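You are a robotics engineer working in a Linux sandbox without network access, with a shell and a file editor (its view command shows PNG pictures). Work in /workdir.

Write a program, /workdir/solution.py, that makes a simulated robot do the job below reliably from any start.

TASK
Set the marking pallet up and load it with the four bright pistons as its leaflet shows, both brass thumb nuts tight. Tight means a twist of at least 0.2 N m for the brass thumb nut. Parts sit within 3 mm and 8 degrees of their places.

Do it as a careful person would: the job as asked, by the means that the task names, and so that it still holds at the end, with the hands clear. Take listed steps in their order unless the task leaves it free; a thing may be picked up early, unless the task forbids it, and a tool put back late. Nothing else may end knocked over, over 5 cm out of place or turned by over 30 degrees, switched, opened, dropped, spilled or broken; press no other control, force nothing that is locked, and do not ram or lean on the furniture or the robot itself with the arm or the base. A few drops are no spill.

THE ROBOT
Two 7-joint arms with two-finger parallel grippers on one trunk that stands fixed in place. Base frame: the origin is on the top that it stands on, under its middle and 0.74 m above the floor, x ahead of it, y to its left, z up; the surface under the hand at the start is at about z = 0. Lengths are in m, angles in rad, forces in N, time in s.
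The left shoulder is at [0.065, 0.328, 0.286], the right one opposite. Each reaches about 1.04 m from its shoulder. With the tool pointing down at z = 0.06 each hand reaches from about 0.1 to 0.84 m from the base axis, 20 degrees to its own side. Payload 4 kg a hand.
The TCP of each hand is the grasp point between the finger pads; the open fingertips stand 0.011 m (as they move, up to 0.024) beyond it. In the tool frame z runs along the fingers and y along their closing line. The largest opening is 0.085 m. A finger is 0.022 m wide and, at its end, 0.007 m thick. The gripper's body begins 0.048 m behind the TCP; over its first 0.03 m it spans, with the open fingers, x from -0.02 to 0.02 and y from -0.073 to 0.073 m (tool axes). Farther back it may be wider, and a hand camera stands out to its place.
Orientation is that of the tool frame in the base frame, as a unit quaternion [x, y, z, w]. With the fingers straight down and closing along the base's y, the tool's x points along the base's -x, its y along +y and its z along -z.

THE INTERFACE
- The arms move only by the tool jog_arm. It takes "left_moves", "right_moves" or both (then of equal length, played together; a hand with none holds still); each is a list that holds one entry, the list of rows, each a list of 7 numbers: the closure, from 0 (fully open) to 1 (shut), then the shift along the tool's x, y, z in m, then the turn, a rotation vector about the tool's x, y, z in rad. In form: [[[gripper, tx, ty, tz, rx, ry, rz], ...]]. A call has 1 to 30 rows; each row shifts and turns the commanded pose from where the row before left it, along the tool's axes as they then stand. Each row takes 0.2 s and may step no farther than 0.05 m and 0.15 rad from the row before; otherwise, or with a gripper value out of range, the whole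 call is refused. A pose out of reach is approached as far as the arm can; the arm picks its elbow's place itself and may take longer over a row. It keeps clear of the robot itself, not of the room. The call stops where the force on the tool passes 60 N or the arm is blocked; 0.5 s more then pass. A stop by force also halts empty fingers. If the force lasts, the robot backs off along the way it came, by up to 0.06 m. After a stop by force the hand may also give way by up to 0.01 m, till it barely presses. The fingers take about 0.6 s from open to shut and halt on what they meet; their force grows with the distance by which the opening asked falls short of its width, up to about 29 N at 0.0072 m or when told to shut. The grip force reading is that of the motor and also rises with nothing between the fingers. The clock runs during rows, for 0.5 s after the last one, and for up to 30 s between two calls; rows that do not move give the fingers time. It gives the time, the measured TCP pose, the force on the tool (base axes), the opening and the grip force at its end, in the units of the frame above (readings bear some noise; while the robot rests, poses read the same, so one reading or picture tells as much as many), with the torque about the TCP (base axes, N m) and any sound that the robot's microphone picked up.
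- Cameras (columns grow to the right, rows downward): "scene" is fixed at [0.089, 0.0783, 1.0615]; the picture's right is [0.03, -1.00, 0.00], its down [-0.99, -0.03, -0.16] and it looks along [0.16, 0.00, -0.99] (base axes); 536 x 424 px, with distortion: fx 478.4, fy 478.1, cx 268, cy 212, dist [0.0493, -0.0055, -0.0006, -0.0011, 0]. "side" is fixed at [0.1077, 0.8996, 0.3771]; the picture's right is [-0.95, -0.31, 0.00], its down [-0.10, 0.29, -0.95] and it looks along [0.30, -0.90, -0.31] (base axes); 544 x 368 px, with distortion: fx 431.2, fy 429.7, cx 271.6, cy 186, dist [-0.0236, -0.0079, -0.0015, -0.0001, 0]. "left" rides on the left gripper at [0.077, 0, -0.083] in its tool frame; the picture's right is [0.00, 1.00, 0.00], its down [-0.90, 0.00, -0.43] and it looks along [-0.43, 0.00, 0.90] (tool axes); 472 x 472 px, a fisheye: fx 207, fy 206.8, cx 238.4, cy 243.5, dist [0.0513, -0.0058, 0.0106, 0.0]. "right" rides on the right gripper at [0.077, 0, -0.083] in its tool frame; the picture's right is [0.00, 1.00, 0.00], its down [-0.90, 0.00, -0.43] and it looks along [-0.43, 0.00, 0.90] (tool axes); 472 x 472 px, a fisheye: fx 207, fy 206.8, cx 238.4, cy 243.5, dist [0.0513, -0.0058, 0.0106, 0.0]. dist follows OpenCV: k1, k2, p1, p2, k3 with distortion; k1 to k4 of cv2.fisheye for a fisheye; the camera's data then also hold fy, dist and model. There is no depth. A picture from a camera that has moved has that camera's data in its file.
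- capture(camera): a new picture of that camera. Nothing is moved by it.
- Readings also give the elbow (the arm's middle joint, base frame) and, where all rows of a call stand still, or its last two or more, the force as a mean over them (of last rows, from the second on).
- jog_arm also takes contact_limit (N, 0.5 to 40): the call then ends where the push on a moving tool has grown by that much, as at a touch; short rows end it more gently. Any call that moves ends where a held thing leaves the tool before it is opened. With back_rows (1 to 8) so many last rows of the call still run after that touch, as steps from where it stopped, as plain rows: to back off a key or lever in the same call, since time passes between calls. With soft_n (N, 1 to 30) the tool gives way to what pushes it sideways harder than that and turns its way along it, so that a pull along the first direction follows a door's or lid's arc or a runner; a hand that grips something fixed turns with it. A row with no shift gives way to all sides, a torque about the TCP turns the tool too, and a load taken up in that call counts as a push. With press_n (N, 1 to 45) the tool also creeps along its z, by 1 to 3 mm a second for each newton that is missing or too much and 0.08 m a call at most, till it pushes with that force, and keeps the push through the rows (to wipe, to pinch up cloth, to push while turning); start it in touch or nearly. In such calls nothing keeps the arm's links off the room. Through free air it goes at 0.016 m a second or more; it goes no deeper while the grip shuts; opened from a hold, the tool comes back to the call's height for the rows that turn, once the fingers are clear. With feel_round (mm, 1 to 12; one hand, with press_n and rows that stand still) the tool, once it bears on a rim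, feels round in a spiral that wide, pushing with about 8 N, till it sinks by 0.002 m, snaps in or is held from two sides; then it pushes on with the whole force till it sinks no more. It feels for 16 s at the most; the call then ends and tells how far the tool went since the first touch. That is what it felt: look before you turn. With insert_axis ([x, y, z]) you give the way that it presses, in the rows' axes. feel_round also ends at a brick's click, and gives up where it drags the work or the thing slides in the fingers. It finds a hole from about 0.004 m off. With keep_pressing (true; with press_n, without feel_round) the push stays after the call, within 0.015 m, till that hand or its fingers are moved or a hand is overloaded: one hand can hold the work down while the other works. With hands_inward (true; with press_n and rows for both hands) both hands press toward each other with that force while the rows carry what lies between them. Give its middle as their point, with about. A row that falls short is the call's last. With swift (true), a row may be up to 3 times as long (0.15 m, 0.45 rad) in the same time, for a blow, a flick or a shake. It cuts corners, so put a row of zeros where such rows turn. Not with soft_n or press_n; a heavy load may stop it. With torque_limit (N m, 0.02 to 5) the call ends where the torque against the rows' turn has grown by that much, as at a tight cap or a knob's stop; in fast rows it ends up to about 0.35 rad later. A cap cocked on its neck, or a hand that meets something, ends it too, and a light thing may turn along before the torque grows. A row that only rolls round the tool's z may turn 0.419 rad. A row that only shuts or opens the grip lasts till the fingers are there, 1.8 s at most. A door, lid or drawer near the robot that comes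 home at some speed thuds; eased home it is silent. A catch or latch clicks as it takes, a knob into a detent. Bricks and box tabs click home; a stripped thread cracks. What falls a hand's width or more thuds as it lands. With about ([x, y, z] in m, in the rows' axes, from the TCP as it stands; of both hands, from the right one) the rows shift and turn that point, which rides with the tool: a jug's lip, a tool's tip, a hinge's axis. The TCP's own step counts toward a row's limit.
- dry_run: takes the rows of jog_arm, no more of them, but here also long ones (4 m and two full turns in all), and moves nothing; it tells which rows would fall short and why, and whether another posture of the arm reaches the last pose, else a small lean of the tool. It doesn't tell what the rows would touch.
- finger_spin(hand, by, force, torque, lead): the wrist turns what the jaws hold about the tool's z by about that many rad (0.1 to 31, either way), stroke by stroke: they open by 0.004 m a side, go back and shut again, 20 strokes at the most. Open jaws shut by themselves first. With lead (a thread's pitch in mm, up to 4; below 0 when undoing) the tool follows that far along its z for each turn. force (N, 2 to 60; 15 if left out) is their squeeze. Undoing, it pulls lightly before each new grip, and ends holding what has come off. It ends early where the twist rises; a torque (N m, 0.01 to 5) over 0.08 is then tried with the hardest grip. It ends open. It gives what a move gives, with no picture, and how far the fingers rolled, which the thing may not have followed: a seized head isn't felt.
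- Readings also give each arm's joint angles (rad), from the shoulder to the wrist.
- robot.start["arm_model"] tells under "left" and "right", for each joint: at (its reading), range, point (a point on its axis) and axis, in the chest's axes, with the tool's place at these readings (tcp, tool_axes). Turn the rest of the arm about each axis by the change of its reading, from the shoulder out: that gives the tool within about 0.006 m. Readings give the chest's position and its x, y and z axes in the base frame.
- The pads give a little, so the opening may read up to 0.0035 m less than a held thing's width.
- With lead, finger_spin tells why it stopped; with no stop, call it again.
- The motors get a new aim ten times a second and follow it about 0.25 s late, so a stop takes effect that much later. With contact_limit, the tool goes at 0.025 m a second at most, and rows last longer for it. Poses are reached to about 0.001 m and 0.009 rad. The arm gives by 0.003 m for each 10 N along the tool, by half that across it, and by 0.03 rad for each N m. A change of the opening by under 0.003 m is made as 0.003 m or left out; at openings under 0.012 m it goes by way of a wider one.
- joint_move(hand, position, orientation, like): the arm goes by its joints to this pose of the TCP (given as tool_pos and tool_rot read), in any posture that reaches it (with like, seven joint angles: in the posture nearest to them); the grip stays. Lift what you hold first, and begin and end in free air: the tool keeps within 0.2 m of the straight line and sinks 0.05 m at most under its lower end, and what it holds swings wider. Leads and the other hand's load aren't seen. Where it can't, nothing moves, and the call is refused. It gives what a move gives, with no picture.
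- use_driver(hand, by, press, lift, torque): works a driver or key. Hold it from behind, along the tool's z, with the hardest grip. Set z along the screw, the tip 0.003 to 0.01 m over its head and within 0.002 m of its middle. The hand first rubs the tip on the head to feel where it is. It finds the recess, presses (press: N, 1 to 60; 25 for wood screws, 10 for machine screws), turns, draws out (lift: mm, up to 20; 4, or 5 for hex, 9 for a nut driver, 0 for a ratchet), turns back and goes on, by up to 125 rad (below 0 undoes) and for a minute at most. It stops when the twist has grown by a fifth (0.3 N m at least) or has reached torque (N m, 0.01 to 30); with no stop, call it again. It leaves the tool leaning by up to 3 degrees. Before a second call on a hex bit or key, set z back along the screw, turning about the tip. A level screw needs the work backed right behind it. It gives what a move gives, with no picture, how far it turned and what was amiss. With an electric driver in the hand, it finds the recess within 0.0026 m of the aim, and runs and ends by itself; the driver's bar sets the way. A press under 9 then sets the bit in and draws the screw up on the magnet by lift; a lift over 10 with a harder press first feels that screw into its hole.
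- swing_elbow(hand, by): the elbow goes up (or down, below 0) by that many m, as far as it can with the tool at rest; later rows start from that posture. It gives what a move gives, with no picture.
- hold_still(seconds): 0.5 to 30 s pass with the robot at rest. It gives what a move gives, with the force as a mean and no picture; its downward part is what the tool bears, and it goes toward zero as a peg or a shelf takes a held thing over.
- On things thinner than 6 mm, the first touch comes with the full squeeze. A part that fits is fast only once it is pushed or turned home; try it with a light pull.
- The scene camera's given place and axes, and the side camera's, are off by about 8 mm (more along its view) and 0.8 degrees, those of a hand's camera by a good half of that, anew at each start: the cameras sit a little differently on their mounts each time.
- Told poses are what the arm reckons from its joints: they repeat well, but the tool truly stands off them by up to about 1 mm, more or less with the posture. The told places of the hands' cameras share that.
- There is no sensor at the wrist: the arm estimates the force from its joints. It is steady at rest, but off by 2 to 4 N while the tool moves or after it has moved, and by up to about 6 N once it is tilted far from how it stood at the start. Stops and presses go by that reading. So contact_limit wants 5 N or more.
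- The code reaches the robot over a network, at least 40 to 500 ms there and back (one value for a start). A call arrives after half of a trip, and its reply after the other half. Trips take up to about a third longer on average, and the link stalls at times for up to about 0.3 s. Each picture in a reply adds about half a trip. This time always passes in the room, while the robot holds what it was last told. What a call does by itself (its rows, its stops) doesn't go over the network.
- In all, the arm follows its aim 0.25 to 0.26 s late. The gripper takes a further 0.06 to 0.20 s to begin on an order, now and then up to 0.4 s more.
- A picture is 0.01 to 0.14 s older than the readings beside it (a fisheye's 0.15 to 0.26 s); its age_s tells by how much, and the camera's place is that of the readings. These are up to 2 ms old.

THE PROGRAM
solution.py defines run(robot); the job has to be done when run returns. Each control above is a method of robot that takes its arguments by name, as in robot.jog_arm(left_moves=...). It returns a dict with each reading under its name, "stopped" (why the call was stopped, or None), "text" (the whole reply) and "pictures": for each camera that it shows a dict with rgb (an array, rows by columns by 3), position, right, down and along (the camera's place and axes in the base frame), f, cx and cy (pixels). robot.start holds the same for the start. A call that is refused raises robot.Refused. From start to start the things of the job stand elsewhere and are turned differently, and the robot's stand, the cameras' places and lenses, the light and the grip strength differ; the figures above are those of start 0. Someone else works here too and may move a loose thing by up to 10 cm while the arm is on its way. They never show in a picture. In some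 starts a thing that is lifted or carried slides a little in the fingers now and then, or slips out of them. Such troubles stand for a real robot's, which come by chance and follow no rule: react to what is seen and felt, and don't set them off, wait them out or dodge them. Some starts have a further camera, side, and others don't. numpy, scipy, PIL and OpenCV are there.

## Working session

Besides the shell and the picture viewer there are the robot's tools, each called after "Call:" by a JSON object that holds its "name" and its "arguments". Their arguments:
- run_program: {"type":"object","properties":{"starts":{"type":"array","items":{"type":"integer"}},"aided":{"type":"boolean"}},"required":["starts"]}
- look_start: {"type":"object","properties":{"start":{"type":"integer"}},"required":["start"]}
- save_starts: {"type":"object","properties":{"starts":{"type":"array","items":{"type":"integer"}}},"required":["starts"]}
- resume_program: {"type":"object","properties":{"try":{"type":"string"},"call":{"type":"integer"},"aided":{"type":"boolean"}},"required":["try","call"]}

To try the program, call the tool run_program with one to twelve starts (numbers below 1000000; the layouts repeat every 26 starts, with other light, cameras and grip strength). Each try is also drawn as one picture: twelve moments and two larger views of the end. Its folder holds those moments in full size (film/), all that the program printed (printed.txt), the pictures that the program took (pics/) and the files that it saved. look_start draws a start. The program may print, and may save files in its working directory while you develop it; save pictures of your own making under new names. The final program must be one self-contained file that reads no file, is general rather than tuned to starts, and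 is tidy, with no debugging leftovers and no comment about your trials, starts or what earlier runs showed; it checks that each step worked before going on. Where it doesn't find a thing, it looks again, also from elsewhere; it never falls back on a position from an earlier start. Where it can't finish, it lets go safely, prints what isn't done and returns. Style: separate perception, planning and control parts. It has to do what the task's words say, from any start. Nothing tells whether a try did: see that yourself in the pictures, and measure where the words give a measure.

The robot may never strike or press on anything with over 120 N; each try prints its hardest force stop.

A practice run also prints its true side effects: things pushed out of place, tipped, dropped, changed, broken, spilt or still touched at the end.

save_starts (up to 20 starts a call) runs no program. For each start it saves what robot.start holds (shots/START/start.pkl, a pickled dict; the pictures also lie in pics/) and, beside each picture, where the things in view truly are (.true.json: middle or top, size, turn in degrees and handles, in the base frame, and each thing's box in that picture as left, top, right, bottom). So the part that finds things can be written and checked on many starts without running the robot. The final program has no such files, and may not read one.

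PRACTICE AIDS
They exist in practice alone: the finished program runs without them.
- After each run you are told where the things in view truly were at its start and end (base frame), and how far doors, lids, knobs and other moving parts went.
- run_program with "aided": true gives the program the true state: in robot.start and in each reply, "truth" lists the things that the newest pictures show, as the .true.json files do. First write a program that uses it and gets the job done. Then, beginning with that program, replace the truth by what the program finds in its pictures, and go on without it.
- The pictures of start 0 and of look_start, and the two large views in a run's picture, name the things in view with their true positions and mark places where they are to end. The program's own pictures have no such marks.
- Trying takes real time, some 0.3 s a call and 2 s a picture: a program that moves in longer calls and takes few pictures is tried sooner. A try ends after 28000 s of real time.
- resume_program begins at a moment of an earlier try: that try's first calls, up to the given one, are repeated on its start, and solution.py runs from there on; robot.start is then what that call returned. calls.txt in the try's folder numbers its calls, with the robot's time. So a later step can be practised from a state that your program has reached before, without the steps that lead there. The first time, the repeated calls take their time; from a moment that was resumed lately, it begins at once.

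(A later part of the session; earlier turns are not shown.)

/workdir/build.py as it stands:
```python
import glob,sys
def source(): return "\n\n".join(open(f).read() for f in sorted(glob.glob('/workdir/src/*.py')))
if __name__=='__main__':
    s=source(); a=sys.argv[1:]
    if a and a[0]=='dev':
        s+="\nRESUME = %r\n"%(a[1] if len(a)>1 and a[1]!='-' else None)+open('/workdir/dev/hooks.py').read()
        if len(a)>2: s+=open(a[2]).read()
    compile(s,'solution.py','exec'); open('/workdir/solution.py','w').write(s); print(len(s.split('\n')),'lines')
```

View /workdir/runs/025_start1/film.png

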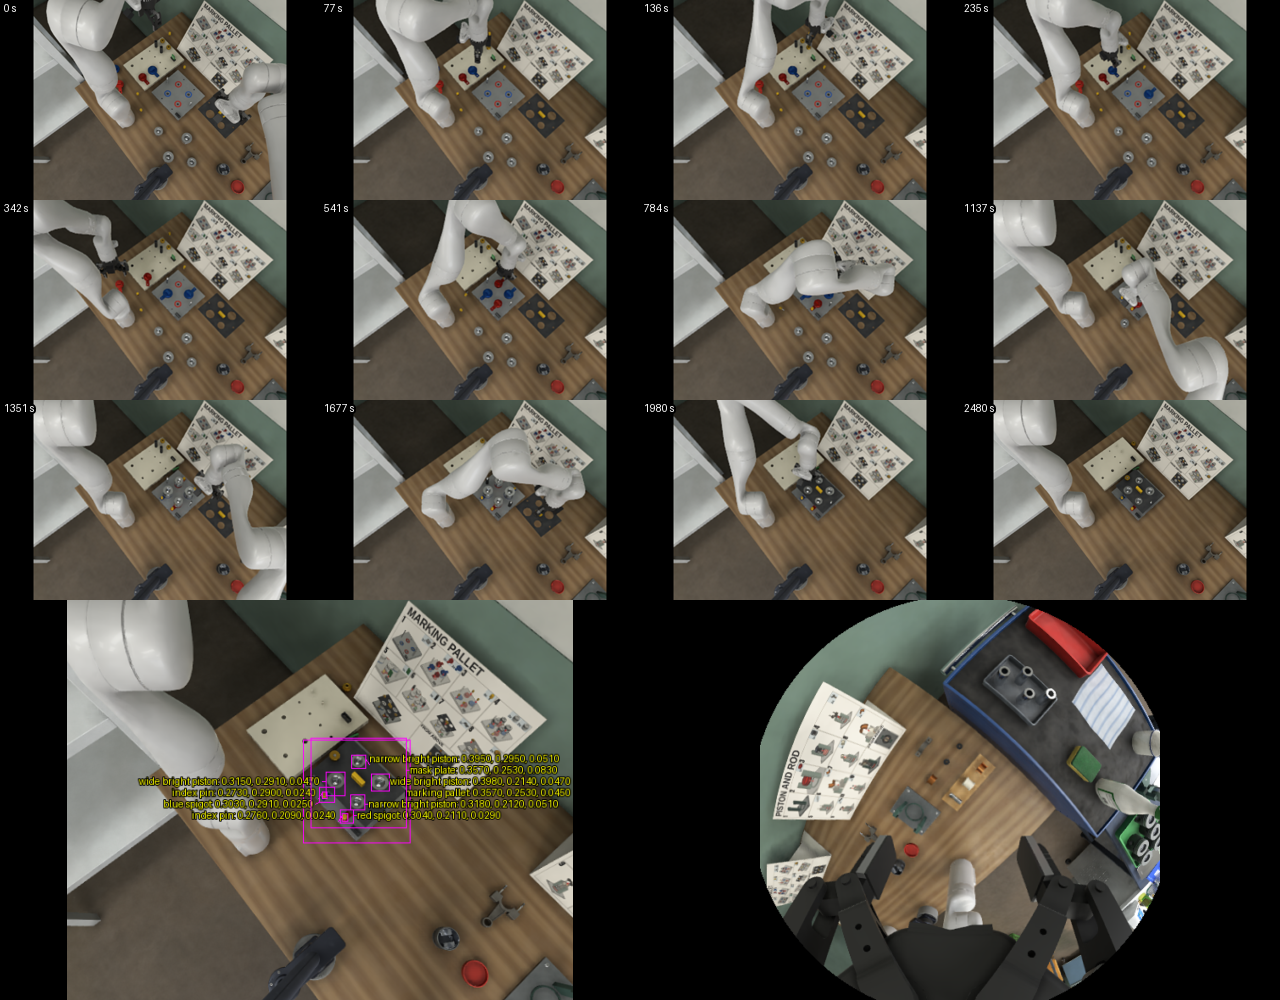

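```bash
cd /workdir && for r in $(ls runs | grep -v "^02[4-7]"); do f=runs/$r/printed.txt; [ -f $f ] && grep -q "slipped" $f && ! grep -q "== DROP" $f && { echo "--- $r"; grep -B3 "slipped" $f | grep "^  #\|slipped" | cut -c1-150 | tail -n 40 | grep -B1 slipped | grep -v "^--"; }; done 2>&1 | head -70
```

```text
--- 020_start10
  #412 l jog_a  [487.  613.5 147. ] e[-0.  -0.3 -3.8] F[-1.7  0.2 -0.5] op 0.0 t 775 stopped in row 7: the held thing left the tool; the commanded pos
the thumb nut slipped out of the fingers
--- 021_start13
  #47 l jog_a  [282.7 815.6 114.9] e[  0.4   0.8 -54.2] F[ 1.  -1.9 -1.8] op 0.0 t 151 stopped in row 5: the held thing left the tool; the commanded p
the blue spigot slipped out of the fingers
--- 021_start25
  #145 l jog_a  [384.  496.1 134.6] e[  0.   -0.2 -29.6] F[-0.3  1.2  0.8] op 0.0 t 304 stopped in row 7: the held thing left the tool; the commanded 
the index pin slipped out of the fingers
--- 021_start5
  #52 l joint  [341.1 301.9 171.6] e F[ 2.   1.2 -1.3] op 0.0 t 172 heard: thud | stopped: the held thing left the tool; the commanded pose is now the
the blue spigot slipped out of the fingers
  #136 l jog_a  [213.5 413.3 122.3] e[ -0.9  -0.3 -54.8] F[ 1.  -1.5 -1.2] op 0.0 t 353 stopped in row 5: the held thing left the tool; the commanded 
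the red spigot slipped out of the fingers
--- 021_start9
  #454 l jog_a  [486.7 814.4 150. ] e[ 0.2 -0.  -0.8] F[ 1.  -2.4  0.7] op 0.0 t 1068 stopped in row 7: the held thing left the tool; the commanded po
the thumb nut slipped out of the fingers
--- 022_start13
  #50 l joint  [284.1 803.8 169.8] e F[ 2.9 -0.6 -2. ] op 0.0 t 172 heard: thud | stopped: the held thing left the tool; the commanded pose is now the
the blue spigot slipped out of the fingers
  #353 l joint  [366.3 826.6 174.7] e F[ 0.6 -1.1  0.3] op 0.0 t 749 heard: thud | stopped: the held thing left the tool; the commanded pose is now th
the spacer sleeve slipped out of the fingers
--- 023_start2
  #51 l joint  [289.3 690.8 168. ] e F[ 0.   0.3 -0.9] op 0.0 t 194 heard: thud | stopped: the held thing left the tool; the commanded pose is now the
the blue spigot slipped out of the fingers
--- 023_start5
  #86 l joint  [562.7 443.3 213.7] e F[ 1.5 -3.9  1. ] op 0.0 t 254 heard: thud | stopped: the held thing left the tool; the commanded pose is now the
the blue spigot slipped out of the fingers
--- 023_start9
  #171 l jog_a  [471.9 662.3 164.4] e[0.6 0.1 0.3] F[ 0.  -2.6 -0.6] op 0.0 t 368 heard: thud | stopped in row 8: the held thing left the tool; the co
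the index pin slipped out of the fingers
  #363 l joint  [435.8 808.1 175.5] e F[ 0.5 -2.4 -0.1] op 0.0 t 722 stopped: the held thing left the tool; the commanded pose is now the measured one
the spacer sleeve slipped out of the fingers
```

```bash
cd /workdir && export OMP_NUM_THREADS=1 OPENBLAS_NUM_THREADS=1; (timeout 560 sh -c 'python3 dev/cover.py 2 90 8 1 wall; python3 dev/cover.py 6 90 8 2 wall; python3 dev/cover.py 8 180 4 3 wall; python3 dev/cover.py 8 90 4 4' > tmp/c1.txt 2>&1 &  timeout 560 sh -c 'python3 dev/cover.py 3 90 4 5; python3 dev/cover.py 1 100 5 6; python3 dev/cover.py 1 180 3 7;  python3 dev/cover.py 0 100 5 8 wall' > tmp/c2.txt 2>&1; wait); cat tmp/c1.txt tmp/c2.txt
```

```text
100 L19 index pin t90 (514 664) lev0 l17.0/g1/p90/l0>90/l0(39s) l6.1/g0/p50/l40>GOAL/l50(1s)
101 L8 index pin t90 (189 336) lev0 r18.6/g1/p90/l15>90/l0(37s) l6.1/g0/p40/l50>GOAL/l40(12s)
102 L11 index pin t90 (422 274) lev18 l19.5/g0/p72/l18>0/l72(9s) l0.6/g0/p0/l0>GOAL/l0(1s)
103 L14 index pin t90 (201 794) lev0 l6.4/g0/p60/l30>GOAL/l60(1s)
104 L18 index pin t90 (462 45) lev0 FAIL(31s)
105 L7 index pin t90 (401 -35) lev0 l17.2/g1/p90/l0>90/l0(34s) l6.1/g0/p50/l40>GOAL/l50(1s)
106 L14 index pin t90 (208 698) lev0 l16.4/g2/p90/l0>90/l0(33s) l6.0/g0/p60/l30>GOAL/l60(1s)
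107 L2 index pin t90 (408 556) lev0 l16.9/g2/p90/l0>90/l0(27s) l6.1/g0/p60/l30>GOAL/l60(1s)
200 L0 spacer sleeve t90 (465 196) lev0 l14.6/g1/p90/l0>90/l0(33s) l5.0/g0/p50/l40>GOAL/l50(1s)
201 L7 spacer sleeve t90 (375 358) lev20 l5.0/g0/p60/l33>GOAL/l60(4s)
202 L4 spacer sleeve t90 (434 540) lev20 l16.9/g2/p90/l30>90/l0(30s) l5.1/g0/p50/l40>GOAL/l50(1s)
203 L8 spacer sleeve t90 (394 704) lev0 l8.5/g0/p72/l18>GOAL/l72(6s)
204 L19 spacer sleeve t90 (444 559) lev20 l5.4/g0/p50/l40>GOAL/l50(1s)
205 L14 spacer sleeve t90 (472 799) lev20 l7.1/g0/p60/l33>GOAL/l60(1s)
206 L13 spacer sleeve t90 (424 905) lev20 l15.2/g1/p90/l0>90/l0(29s) l5.0/g0/p50/l40>GOAL/l50(1s)
207 L2 spacer sleeve t90 (397 703) lev20 l5.8/g0/p60/l30>GOAL/l60(2s)
300 L1 thumb nut t180 (452 416) lev20 l18.8/g0/p110/l70>90/l20(38s) l5.0/g0/p60/l30>GOAL/l60(2s)
301 L6 thumb nut t180 (353 760) lev20 l14.6/g0/p122/l58>90/l32(41s) l5.0/g0/p60/l30>GOAL/l60(2s)
302 L20 thumb nut t180 (401 359) lev20 l14.5/g0/p122/l58>90/l32(37s) l5.0/g0/p60/l30>GOAL/l60(2s)
303 L10 thumb nut t180 (419 669) lev20 l14.8/g0/p122/l58>90/l32(36s) l5.0/g0/p60/l30>GOAL/l60(2s)
400 L20 thumb nut t90 (372 345) lev20 l6.6/g0/p30/l60>GOAL/l30(4s)
401 L11 thumb nut t90 (432 372) lev0 FAIL(39s)
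402 L18 thumb nut t90 (368 378) lev20 l7.7/g0/p60/l33>GOAL/l60(3s)
403 L17 thumb nut t90 (505 345) lev20 l5.7/g0/p50/l40>GOAL/l50(4s)
500 L17 wide piston t90 (197 -152) lev0 l9.2/g0/p60/l33>0/l60(8s) l0.4/g0/p8/l8>GOAL/l8(0s)
501 L23 wide piston t90 (260 7) lev18 l8.3/g0/p50/l42>0/l50(5s) l0.4/g0/p8/l8>GOAL/l8(0s)
502 L5 wide piston t90 (88 59) lev0 l8.1/g0/p30/l60>0/l30(7s) l0.4/g0/p8/l8>GOAL/l8(0s)
503 L6 wide piston t90 (171 295) lev0 l7.4/g0/p50/l40>0/l50(13s) l0.6/g0/p8/l8>GOAL/l8(1s)
600 L7 red spigot t100 (120 97) lev0 l12.8/g1/p60/l48>0/l60(25s) l0.6/g0/p0/l0>GOAL/l0(0s)
601 L7 red spigot t100 (251 271) lev20 l9.5/g0/p60/l48>GOAL/l60(15s)
602 L5 red spigot t100 (235 356) lev20 l21.0/g5/p72/l49>0/l72(10s) l0.8/g0/p0/l0>GOAL/l0(0s)
603 L1 red spigot t100 (281 390) lev20 l9.5/g0/p50/l55>0/l50(11s) l0.7/g0/p0/l0>GOAL/l0(0s)
604 L5 red spigot t100 (291 344) lev0 l11.2/g1/p50/l50>0/l50(8s) l0.6/g0/p0/l0>GOAL/l0(0s)
700 L6 red spigot t180 (156 557) lev18 l24.1/g4/p135/l45>60/l75(19s) l1.1/g0/p0/l13>GOAL/l0(0s)
701 L2 red spigot t180 (399 877) lev0 l29.9/g2/p180/l0>180/l0(22s) l20.9/g4/p110/l70>60/l50(10s) l1.3/g0/p8/l15>GOAL/l8(1s)
702 L3 red spigot t180 (106 780) lev0 l22.4/g4/p110/l70>60/l50(7s) l1.0/g0/p0/l13>GOAL/l0(0s)
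800 L1 blue spigot t100 (208 471) lev0 l20.1/g3/p122/l25>60/l65(18s) l2.2/g0/p0/l6>GOAL/l0(2s)
801 L12 blue spigot t100 (147 465) lev0 l13.5/g0/p72/l28>0/l72(18s) l0.7/g0/p0/l0>GOAL/l0(0s)
802 L10 blue spigot t100 (224 534) lev0 l13.2/g0/p50/l67>GOAL/l50(15s)
803 L22 blue spigot t100 (390 141) lev18 r12.1/g0/p50/l59>0/l50(14s) l1.0/g0/p0/l0>GOAL/l0(4s)
804 L11 blue spigot t100 (240 424) lev20 l36.9/g2/p135/l45>180/l45(32s) l22.0/g4/p110/l70>60/l50(14s) l1.7/g0/p0/l6>GOAL/l0(1s)
```

```bash
cd /workdir && python3 build.py dev - dev/drop.py
```

```text
2981 lines
```

Call:
{"name": "run_program", "arguments": {"starts": [34,36,37,38]}}

```text
start 34: the program ran to its end; ended at 3443 s after 1118 calls; force stops 0; side effects: pal spigot2 on the floor; picture: runs/028_start34/film.png
truly, at the start (base frame, m): marking pallet middle [0.355, 0.366, 0.045], turned -95.0 degrees; blue spigot middle [0.235, 0.71, 0.02], turned 81.0 degrees; index pin middle [0.492, 0.405, 0.016], turned -105.0 degrees; wide bright piston middle [0.155, 0.348, 0.023], turned 148.0 degrees; red spigot middle [0.066, 0.565, 0.018], turned -112.0 degrees; index pin middle [0.157, 0.622, 0.016], turned 166.0 degrees; narrow bright piston middle [0.199, 0.143, 0.02], turned -37.0 degrees; red spigot middle [0.346, 0.72, 0.018], turned -76.0 degrees; index pin middle [0.627, 0.631, 0.016], turned -21.0 degrees; narrow bright piston middle [0.294, 0.169, 0.02], turned 85.0 degrees; blue spigot middle [0.325, 0.551, 0.027], turned 0.0 degrees; index pin middle [0.197, 0.408, 0.016], turned 75.0 degrees; wide bright piston middle [0.108, 0.23, 0.023], turned -168.0 degrees; spacer sleeve middle [0.438, 0.67, 0.046], turned -90.0 degrees; spacer sleeve middle [0.438, 0.622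, 0.046], turned -90.0 degrees; mask plate middle [0.413, 0.058, 0.013], turned -92.0 degrees
truly, at the end (base frame, m): marking pallet middle [0.355, 0.366, 0.045], turned -95.0 degrees; blue spigot middle [0.306, 0.411, 0.025], turned -96.0 degrees; index pin middle [0.492, 0.405, 0.016], turned -105.0 degrees; wide bright piston middle [0.155, 0.348, 0.023], turned 148.0 degrees; red spigot middle [0.297, 0.331, 0.029], turned -95.0 degrees; index pin middle [0.157, 0.622, 0.016], turned 166.0 degrees; narrow bright piston middle [0.199, 0.143, 0.02], turned -37.0 degrees; red spigot middle [0.692, 0.882, -0.722], turned -171.0 degrees; index pin middle [0.627, 0.631, 0.016], turned -21.0 degrees; narrow bright piston middle [0.294, 0.169, 0.02], turned 85.0 degrees; blue spigot middle [0.404, 0.321, 0.025], turned 85.0 degrees; index pin middle [0.197, 0.408, 0.016], turned 75.0 degrees; wide bright piston middle [0.108, 0.23, 0.023], turned -168.0 degrees; spacer sleeve middle [0.438, 0.67, 0.046], turned -90.0 degrees; spacer sleeve middle [0.438, 0.622, 0.046], turned -90.0 degrees; mask plate middle [0.413, 0.058, 0.013], turned -92.0 degrees
5.1 t 3324 
  #1085 l jog_a  [623.1  26.8 160.7] e[-0.1 -0.   0. ] F[ 0.   1.5 -0.5] op 85.1 t 3325 
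  #1086 capture
     + red spigot (284.4 -165.7 10.9) yaw -107.2 tilt 10.2 sc 0.72 gr 2.33 L
  #1087 l joint  [622.9  27.3 231.1] e F[ 1.   2.4 -1.9] op 85.1 t 3329 
  #1088 l joint  [618.6 212.  235.4] e F[-0.6  1.1 -0.5] op 85.1 t 3332 
  #1089 l joint  [336.9 548.  186.7] e F[ 0.7  1.9 -0.7] op 85.1 t 3340 
  #1090 l jog_a  [337.  548.  186.6] e[ 0.3 -0.5 -0.4] F[ 0.6  1.8 -0.8] op 85.1 t 3341 
  #1091 capture
  #1092 l joint  [134.8 187.7 238.4] e F[ 1.2  0.6 -0.4] op 85.1 t 3358 
  #1093 l jog_a  [134.9 187.7 238.4] e[ 0.4 -0.4 -0.5] F[ 1.2  0.5 -0.4] op 85.1 t 3359 
  #1094 capture
  #1095 l joint  [228.5 401.9 161. ] e F[0.8 0.4 0.3] op 85.1 t 3377 
  #1096 l jog_a  [228.5 401.8 161. ] e[-0.1  0.   0.3] F[0.9 0.5 0.2] op 85.1 t 3378 
  #1097 capture
  #1098 l joint  [413.3 493.9 181. ] e F[ 0.2  1.7 -0.5] op 85.1 t 3383 
  #1099 l joint  [575.9 565.7 186.6] e F[-1.2  1.7 -0.3] op 85.1 t 3388 
  #1100 l jog_a  [575.8 565.6 187. ] e[0.2 0.  0. ] F[-1.4  1.8 -0.4] op 85.1 t 3389 
  #1101 capture
  #1102 l joint  [168.5 711.4 160.8] e F[ 0.9  2.  -0.5] op 85.1 t 3396 
  #1103 l jog_a  [168.6 711.4 160.7] e[ 0.  -0.4  0. ] F[ 0.9  2.  -0.6] op 85.1 t 3397 
  #1104 capture
  #1105 l joint  [403.1 690.5 186.8] e F[ 0.   1.8 -1.2] op 85.1 t 3400 
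  #1106 l jog_a  [404.4 689.6 187.1] e[ 0.  -0.3  0.1] F[-0.5  1.5 -1.3] op 85.1 t 3402 
  #1107 capture
  #1108 l joint  [623.7 658.6 160.3] e F[-0.7  1.3 -1.6] op 85.1 t 3412 
  #1109 l jog_a  [623.7 658.7 160.6] e[ 0.   0.1 -0.1] F[-0.7  1.5 -1.5] op 85.1 t 3412 
  #1110 capture
  #1111 l joint  [624.6 658.6 231.4] e F[-1.2  0.6 -1.5] op 85.1 t 3424 
  #1112 l joint  [616.  413.2 302.3] e F[-0.2  2.  -1.6] op 85.1 t 3426 
  #1113 l joint  [570.8  97.6 201.6] e F[-0.2  1.4 -0.3] op 85.1 t 3429 
  #1114 l joint  [ 351.5 -126.5  103.7] e F[-0.9  2.1 -0.7] op 85.1 t 3432 
  #1115 l jog_a  [ 351.6 -126.5  104.5] e[-0.1 -0.3  0.3] F[-0.4  2.3 -0.4] op 85.1 t 3433 
  #1116 capture
     - red spigot (268.4 -162.2 48.4) yaw -148.5 tilt 26.0 sc 0.61 gr 0.91 L
found no way to bring the red spigot to its place
== GIVE UP red spigot
  #1117 l joint  [564.1 295.7 314.6] e F[-0.2  1.3 -0.9] op 85.1 t 3440 
  #1118 l joint  [307.9 623.4 497.1] e F[-0.3  1.2 -0.3] op 85.1 t 3443 
Not done: 4 x index pin, 2 x wide piston, 2 x narrow piston, 1 x key, 2 x spacer sleeve, 1 x mask plate, 2 x thumb nut
real 1526 s cpu 338 s calls 1118

start 36: the program ran to its end; ended at 5232 s after 1767 calls; force stops 0; side effects: none; picture: runs/028_start36/film.png
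truly, at the start (base frame, m): marking pallet middle [0.379, 0.355, 0.045], turned -93.0 degrees; blue spigot middle [0.152, 0.417, 0.017], turned 65.0 degrees; index pin middle [0.589, 0.606, 0.016], turned 64.0 degrees; wide bright piston middle [0.15, 0.183, 0.023], turned 180.0 degrees; red spigot middle [0.329, 0.732, 0.018], turned -93.0 degrees; index pin middle [0.615, 0.715, 0.016], turned 26.0 degrees; narrow bright piston middle [0.272, 0.136, 0.02], turned -104.0 degrees; red spigot middle [0.325, 0.646, 0.031], turned 0.0 degrees; index pin middle [0.546, 0.641, 0.016], turned 2.0 degrees; narrow bright piston middle [0.217, 0.298, 0.02], turned 83.0 degrees; blue spigot middle [0.112, 0.661, 0.017], turned -60.0 degrees; index pin middle [0.502, 0.72, 0.016], turned -157.0 degrees; wide bright piston middle [0.206, 0.029, 0.023], turned -15.0 degrees; spacer sleeve middle [0.438, 0.67, 0.046], turned -90.0 degrees; spacer sleeve middle [0.438, 0.622, 0.046], turned -90.0 degrees; mask plate middle [0.434, 0.077, 0.013], turned -103.0 degrees
truly, at the end (base frame, m): marking pallet middle [0.379, 0.355, 0.045], turned -93.0 degrees; blue spigot middle [0.429, 0.313, 0.025], turned 88.0 degrees; index pin middle [0.463, 0.391, 0.024], turned -44.0 degrees; wide bright piston middle [0.417, 0.313, 0.047], turned -92.0 degrees; red spigot middle [0.435, 0.393, 0.029], turned 87.0 degrees; index pin middle [0.299, 0.399, 0.024], turned 145.0 degrees; narrow bright piston middle [0.421, 0.393, 0.051], turned 87.0 degrees; red spigot middle [0.323, 0.318, 0.029], turned -93.0 degrees; index pin middle [0.296, 0.319, 0.024], turned 166.0 degrees; narrow bright piston middle [0.337, 0.317, 0.051], turned 87.0 degrees; blue spigot middle [0.328, 0.398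, 0.025], turned -92.0 degrees; index pin middle [0.459, 0.311, 0.024], turned 125.0 degrees; wide bright piston middle [0.149, 0.721, 0.023], turned 56.0 degrees; spacer sleeve middle [0.167, 0.72, 0.054], turned 40.0 degrees; spacer sleeve middle [0.383, 0.444, 0.044], turned -110.0 degrees; mask plate middle [0.434, 0.077, 0.013], turned -103.0 degrees
 capture
  #1739 l joint  [427.9 469.7 154.1] e F[ 0.1 -1.2  0.8] op 85.2 t 5117 
  #1740 l jog_a  [428.  469.3 154.1] e[ 0.2  0.1 -0.2] F[ 0.1 -1.2  0.8] op 85.2 t 5118 
  #1741 capture
     pallet sup 0.95 n 262 d [-0.   0.1 -0.2] r [-0.   0.1 -0. ]
     pallet sup 0.94 n 248 d [ 0.6 -0.2  0.1] r [-0.  -0.1  0. ]
  #1742 l joint  [381.6 167.7 126.8] e F[0.5 1.8 4.3] op 85.2 t 5133 
  #1743 l joint  [139.4   3.9 112.7] e F[-0.1  1.9  2.9] op 85.2 t 5140 
  #1744 l jog_a  [139.4   3.9 112.8] e[-0.4 -0.  -0.4] F[-0.1  1.8  2.9] op 85.2 t 5141 
  #1745 capture
found no way to bring the spacer sleeve to its place
== STATE 1745 spacer sleeve
== INSPECT
  #1746 l joint  [428.1 240.7 153.5] e F[-1.5 -0.5  3. ] op 85.2 t 5155 
  #1747 l jog_a  [428.  240.6 153.6] e[ 0.2  0.  -0.7] F[-1.5 -0.4  3. ] op 85.2 t 5156 
  #1748 capture
  #1749 l joint  [428.  469.5 154. ] e F[-1.8 -0.9  2.2] op 85.2 t 5159 
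  #1750 l jog_a  [427.9 469.1 153.8] e[ 0.1  0.1 -0.5] F[-2.  -0.8  2.3] op 85.2 t 5159 
  #1751 capture
     pallet sup 0.96 n 259 d [-0.5 -0.  -0.2] r [-0.  0. -0.]
     pallet sup 0.93 n 246 d [ 0.3 -0.  -0.1] r [-0.  -0.1  0. ]
  #1752 l joint  [381.5 167.3 126.8] e F[-0.2  1.8  2.1] op 85.2 t 5175 
  #1753 l joint  [139.9   4.1 113.1] e F[1.1 1.6 2.2] op 85.2 t 5182 
  #1754 l jog_a  [139.9   4.2 113.1] e[ 0.1  0.3 -0.1] F[1.1 1.5 2.2] op 85.2 t 5183 
  #1755 capture
found no way to bring the spacer sleeve to its place
== STATE 1755 spacer sleeve
== INSPECT
  #1756 l joint  [427.9 241.  154. ] e F[-1.4  1.2  1.6] op 85.2 t 5197 
  #1757 l jog_a  [427.9 240.9 154. ] e[ 0.1  0.3 -0.3] F[-1.4  1.2  1.5] op 85.2 t 5198 
  #1758 capture
  #1759 l joint  [427.9 469.9 153.8] e F[-0.8  0.2  2.9] op 85.2 t 5200 
  #1760 l jog_a  [428.  469.5 153.8] e[ 0.2  0.4 -0.5] F[-0.8  0.2  2.9] op 85.2 t 5201 
  #1761 capture
     pallet sup 0.95 n 259 d [-0.3  0.1 -0.3] r [ 0.  0. -0.]
     pallet sup 0.93 n 246 d [ 0.2 -0.3 -0. ] r [-0.  -0.1  0. ]
  #1762 l joint  [381.4 168.  126.8] e F[0.  2.2 2.4] op 85.2 t 5217 
  #1763 l joint  [139.9   3.8 113.1] e F[1.9 2.  2.9] op 85.2 t 5224 
  #1764 l jog_a  [140.1   3.9 113.1] e[ 0.3 -0.  -0.1] F[1.9 2.  2.9] op 85.2 t 5225 
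  #1765 capture
found no way to bring the spacer sleeve to its place
== GIVE UP spacer sleeve
  #1766 l joint  [468.5 235.7 289.2] e F[-2.1 -2.   2.5] op 85.2 t 5229 
  #1767 l joint  [307.9 623.4 496.9] e F[ 0.1 -0.5  1.6] op 85.2 t 5232 
Not done: 1 x mask plate, 2 x thumb nut
real 3164 s cpu 1070 s calls 1767

start 37: the program ran to its end; ended at 1177 s after 191 calls; force stops 0; side effects: none; picture: runs/028_start37/film.png
truly, at the start (base frame, m): marking pallet middle [0.345, 0.26, 0.045], turned -90.0 degrees; blue spigot middle [0.093, 0.506, 0.017], turned -116.0 degrees; index pin middle [0.511, 0.358, 0.016], turned -125.0 degrees; wide bright piston middle [0.23, -0.062, 0.023], turned -28.0 degrees; red spigot middle [0.64, 0.523, 0.018], turned -91.0 degrees; index pin middle [0.195, 0.288, 0.016], turned 86.0 degrees; narrow bright piston middle [0.168, 0.235, 0.02], turned -72.0 degrees; red spigot middle [0.211, 0.422, 0.028], turned 88.0 degrees; index pin middle [0.207, 0.339, 0.016], turned 139.0 degrees; narrow bright piston middle [0.315, -0.041, 0.02], turned -175.0 degrees; blue spigot middle [0.325, 0.451, 0.027], turned 0.0 degrees; index pin middle [0.514, 0.215, 0.016], turned 137.0 degrees; wide bright piston middle [0.223, 0.09, 0.023], turned -39.0 degrees; spacer sleeve middle [0.438, 0.57, 0.046], turned -90.0 degrees; spacer sleeve middle [0.438, 0.522, 0.046], turned -90.0 degrees; mask plate middle [0.457, 0.022, 0.013], turned -90.0 degrees
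truly, at the end (base frame, m): marking pallet middle [0.345, 0.26, 0.045], turned -90.0 degrees; blue spigot middle [0.397, 0.22, 0.025], turned 90.0 degrees; index pin middle [0.511, 0.358, 0.016], turned -125.0 degrees; wide bright piston middle [0.23, -0.062, 0.023], turned -28.0 degrees; red spigot middle [0.64, 0.523, 0.018], turned -91.0 degrees; index pin middle [0.195, 0.288, 0.016], turned 86.0 degrees; narrow bright piston middle [0.168, 0.235, 0.02], turned -72.0 degrees; red spigot middle [0.211, 0.422, 0.028], turned 88.0 degrees; index pin middle [0.207, 0.339, 0.016], turned 139.0 degrees; narrow bright piston middle [0.315, -0.041, 0.02], turned -175.0 degrees; blue spigot middle [0.385, 0.385, 0.024], turned 85.0 degrees; index pin middle [0.514, 0.215, 0.016], turned 137.0 degrees; wide bright piston middle [0.223, 0.09, 0.023], turned -39.0 degrees; spacer sleeve middle [0.438, 0.57, 0.046], turned -90.0 degrees; spacer sleeve middle [0.438, 0.522, 0.046], turned -90.0 degrees; mask plate middle [0.457, 0.022, 0.013], turned -90.0 degrees
up 0.97 n 584 d [-0.2  0.3  0.3] r [ 0.1  0.2 -0. ]
     pallet sup 0.96 n 574 d [ 0.  -0.2 -0.3] r [ 0. -0.  0.]
  #169 l joint  [472.2 378.2 113.1] e F[ 0.5 -0.6  2.3] op 84.7 t 1028 
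  #170 l jog_a  [472.4 378.3 113.3] e[-0.1 -0.  -0.2] F[ 0.6 -0.6  2.3] op 84.7 t 1029 
  #171 capture
     focus blue spigot (395.1 375.8 27.4) yaw -103.1 tilt 110.0 sc 0.80 gr 0.87 L d [-0.   0.1  0.2] r [0.  0.1 0. ]
found no way to bring the blue spigot to its place
== STATE 171 blue spigot
== INSPECT
  #172 l joint  [421.6 161.7 154.3] e F[ 0.  -0.6  1.8] op 84.7 t 1047 
  #173 l jog_a  [421.6 161.7 154.3] e[0.2 0.  0. ] F[ 0.  -0.6  1.7] op 84.7 t 1047 
  #174 capture
  #175 l joint  [421.5 357.  154.2] e F[-1.  -0.3  1.8] op 84.7 t 1064 
  #176 l jog_a  [421.5 357.  154.2] e[ 0.1  0.1 -0.1] F[-1.  -0.3  1.8] op 84.7 t 1065 
  #177 capture
     pallet sup 0.97 n 584 d [-0.1  0.2  0.4] r [0. 0. 0.]
     pallet sup 0.96 n 576 d [ 0.1 -0.2  0. ] r [ 0.1 -0.   0. ]
  #178 l joint  [472.2 378.3 113.1] e F[-0.1 -0.1  2.5] op 84.7 t 1097 
  #179 l jog_a  [472.6 378.3 113.4] e[-0.  -0.2  0. ] F[ 0.7 -1.4  2.4] op 84.7 t 1098 
  #180 capture
     focus blue spigot (395.1 375.8 27.3) yaw -103.1 tilt 110.4 sc 0.75 gr 0.87 L d [-0.  0. -0.] r [-0.  -0.4  0.1]
found no way to bring the blue spigot to its place
== STATE 180 blue spigot
== INSPECT
  #181 l joint  [420.9 161.8 154. ] e F[ 1.7 -1.3  2. ] op 84.7 t 1116 
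  #182 l jog_a  [421.  161.8 154. ] e[-0.4  0.1 -0.3] F[ 1.7 -1.3  2.1] op 84.7 t 1116 
  #183 capture
  #184 l joint  [421.4 356.5 154.1] e F[-1.  -0.9  2. ] op 84.7 t 1133 
  #185 l jog_a  [421.5 356.5 154.1] e[ 0.1 -0.4 -0.2] F[-1.  -0.9  1.9] op 84.7 t 1134 
  #186 capture
     pallet sup 0.97 n 584 d [-0.3  0.   0.3] r [ 0.   0.1 -0. ]
     pallet sup 0.97 n 574 d [ 0.1 -0.2 -0.1] r [ 0.1 -0.   0.1]
  #187 l joint  [472.2 378.7 113.2] e F[ 0.1 -0.4  1.6] op 84.7 t 1166 
  #188 l jog_a  [472.2 378.6 113.3] e[-0.5  0.1 -0. ] F[ 0.  -0.8  1.7] op 84.7 t 1166 
  #189 capture
     focus blue spigot (395.2 376.0 27.4) yaw -103.2 tilt 110.3 sc 0.76 gr 0.88 L d [0.1 0.1 0.2] r [ 0.   0.1 -0.1]
found no way to bring the blue spigot to its place
== GIVE UP blue spigot
  #190 l joint  [467.2 519.4 293.5] e F[ 1.4 -1.2  0.5] op 84.7 t 1173 
  #191 l joint  [307.7 623.6 497.4] e F[ 0.5 -0.2  0.5] op 84.7 t 1177 
Not done: 2 x red spigot, 4 x index pin, 2 x wide piston, 2 x narrow piston, 1 x key, 2 x spacer sleeve, 1 x mask plate, 2 x thumb nut
real 1049 s cpu 609 s calls 191

start 38: the program ran to its end; ended at 5674 s after 1712 calls; force stops 0; side effects: none; picture: runs/028_start38/film.png
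truly, at the start (base frame, m): marking pallet middle [0.306, 0.304, 0.045], turned -93.0 degrees; blue spigot middle [0.101, 0.509, 0.017], turned -138.0 degrees; index pin middle [0.145, 0.616, 0.016], turned 47.0 degrees; wide bright piston middle [0.146, 0.156, 0.023], turned -153.0 degrees; red spigot middle [0.137, 0.259, 0.018], turned -2.0 degrees; index pin middle [0.056, 0.655, 0.016], turned 122.0 degrees; narrow bright piston middle [0.136, 0.058, 0.02], turned 173.0 degrees; red spigot middle [0.321, 0.656, 0.027], turned 8.0 degrees; index pin middle [0.268, 0.666, 0.016], turned 11.0 degrees; narrow bright piston middle [0.237, 0.131, 0.02], turned -172.0 degrees; blue spigot middle [0.275, 0.501, 0.027], turned 0.0 degrees; index pin middle [0.446, 0.342, 0.016], turned 95.0 degrees; wide bright piston middle [0.222, 0.026, 0.023], turned -159.0 degrees; spacer sleeve middle [0.388, 0.62, 0.046], turned -90.0 degrees; spacer sleeve middle [0.388, 0.572, 0.046], turned -90.0 degrees; mask plate middle [0.407, 0.072, 0.013], turned -90.0 degrees
truly, at the end (base frame, m): marking pallet middle [0.306, 0.304, 0.045], turned -93.0 degrees; blue spigot middle [0.357, 0.262, 0.025], turned 89.0 degrees; index pin middle [0.39, 0.34, 0.024], turned -136.0 degrees; wide bright piston middle [0.344, 0.263, 0.047], turned -88.0 degrees; red spigot middle [0.25, 0.267, 0.029], turned -92.0 degrees; index pin middle [0.222, 0.268, 0.024], turned -127.0 degrees; narrow bright piston middle [0.044, 0.058, 0.02], turned -53.0 degrees; red spigot middle [0.362, 0.341, 0.029], turned 87.0 degrees; index pin middle [0.386, 0.261, 0.024], turned 100.0 degrees; narrow bright piston middle [0.348, 0.342, 0.051], turned -90.0 degrees; blue spigot middle [0.256, 0.346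, 0.025], turned -92.0 degrees; index pin middle [0.226, 0.347, 0.024], turned -171.0 degrees; wide bright piston middle [0.268, 0.345, 0.047], turned -92.0 degrees; spacer sleeve middle [0.301, 0.216, 0.044], turned 162.0 degrees; spacer sleeve middle [0.31, 0.392, 0.044], turned 149.0 degrees; mask plate middle [0.306, 0.303, 0.083], turned -93.0 degrees
.8  0.4] op 34.7 t 5445 
  #1691 l jog_a  [302.1 215.7 154.3] e[ 0.  -0.1  0. ] F[ 1.4 -1.8  0.7] op 44.0 t 5446 
  #1692 l jog_a {'contact_limit': 9} [302.1 215.9 111.1] e[ 0.   0.1 -0.2] F[ 0.1 -1.9 -0.6] op 44.0 t 5449 
  #1693 l finge {'by': 15.0, 'force': 15, 'torque': 0.32000000000000006, 'lead': 1.25} [302.  217.3 108.8] e F[ 0.3 -1.3  0.3] op 41.2 t 5510 fingers rolled: 14.137 | strokes: 6
  #1694 l jog_a  [302.  217.3 108.7] e[ 0.   0.  -0.1] F[ 0.1 -1.3  0.2] op 44.0 t 5511 
  #1695 l jog_a {'contact_limit': 9} [302.5 216.  108.7] e[0.4 0.2 0.4] F[-0.1  0.1 -0.3] op 44.0 t 5512 
  #1696 l finge {'by': 15.0, 'force': 15, 'torque': 0.32000000000000006, 'lead': 1.25} [301.9 216.  105.6] e F[ 0.2 -0.5  0.4] op 39.2 t 5582 fingers rolled: 14.992 | strokes: 6
  #1697 l jog_a  [301.9 216.  105.5] e[ 0.   0.  -0.1] F[ 0.2 -0.5  0.4] op 44.0 t 5583 
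  #1698 l jog_a {'contact_limit': 9} [301.9 216.3 105.5] e[-0.2  0.5  0.2] F[ 0.2 -1.3  0.1] op 44.0 t 5584 
  #1699 l finge {'by': 15.0, 'force': 15, 'torque': 0.32000000000000006, 'lead': 1.25} [302.1 216.  104.2] e F[ 0.3 -2.4  0.2] op 39.2 t 5637 fingers rolled: 8.796 | strokes: 5 | stopped: the twist at the wrist rose to the torque asked for
  #1700 l jog_a  [302.1 216.  104.2] e[0. 0. 0.] F[ 0.1 -1.7  1.2] op 26.0 t 5638 
  #1701 l jog_a  [302.3 216.1 104.2] e[0.2 0.1 0. ] F[-0.9 -2.8  0.6] op 26.0 t 5639 
  #1702 l jog_a  [302.4 216.1 104.2] e[0.3 0.1 0. ] F[-0.4 -1.9  0.5] op 35.3 t 5640 
== TWIST 0.530
  #1703 l jog_a  [302.4 216.1 104.1] e[ 0.3  0.1 -0.1] F[-0.3 -2.   0.6] op 44.5 t 5641 
  #1704 l jog_a  [301.6 216.  154.6] e[-0.5  0.   0.4] F[ 1.8 -0.1  0.6] op 44.5 t 5643 
  #1705 capture
     seated thumb nut (301.9 214.8 73.6) yaw -92.8 tilt 0.1 sc 0.82 gr 0.89 S vs release d [ 1.  -0.1  0.1] r [ 0.1 -0.  -0. ] vs goal d [ 1.  -0.1  0.1] r [ 0.1 -0.  -0. ]
== INSPECT
  #1706 l joint  [354.8 189.6 154.1] e F[-0.6 -2.   0.8] op 44.5 t 5646 
  #1707 l jog_a  [355.6 188.9 153.9] e[ 0.2 -0.6 -0.4] F[-0.4 -2.1  0.7] op 85.1 t 5647 
  #1708 capture
  #1709 l joint  [405.9 377.7 154.7] e F[ 3.5 -0.1  0.1] op 85.1 t 5664 
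  #1710 l jog_a  [405.9 377.7 154.7] e[-0.1 -0.4  0.4] F[ 3.6 -0.1  0.1] op 85.1 t 5665 
  #1711 capture
     pallet sup 0.96 n 68 d [0.3 0.2 0.2] r [-0.   0.  -0.1]
     pallet sup 0.96 n 157 d [ 0.1 -0.5 -0.2] r [ 0.  0. -0.]
  #1712 l joint  [308.2 622.8 497.2] e F[ 3.1 -0.1 -0.2] op 85.1 t 5674 
The pallet is set up and loaded; both nuts are tight.
real 3394 s cpu 1021 s calls 1712
```

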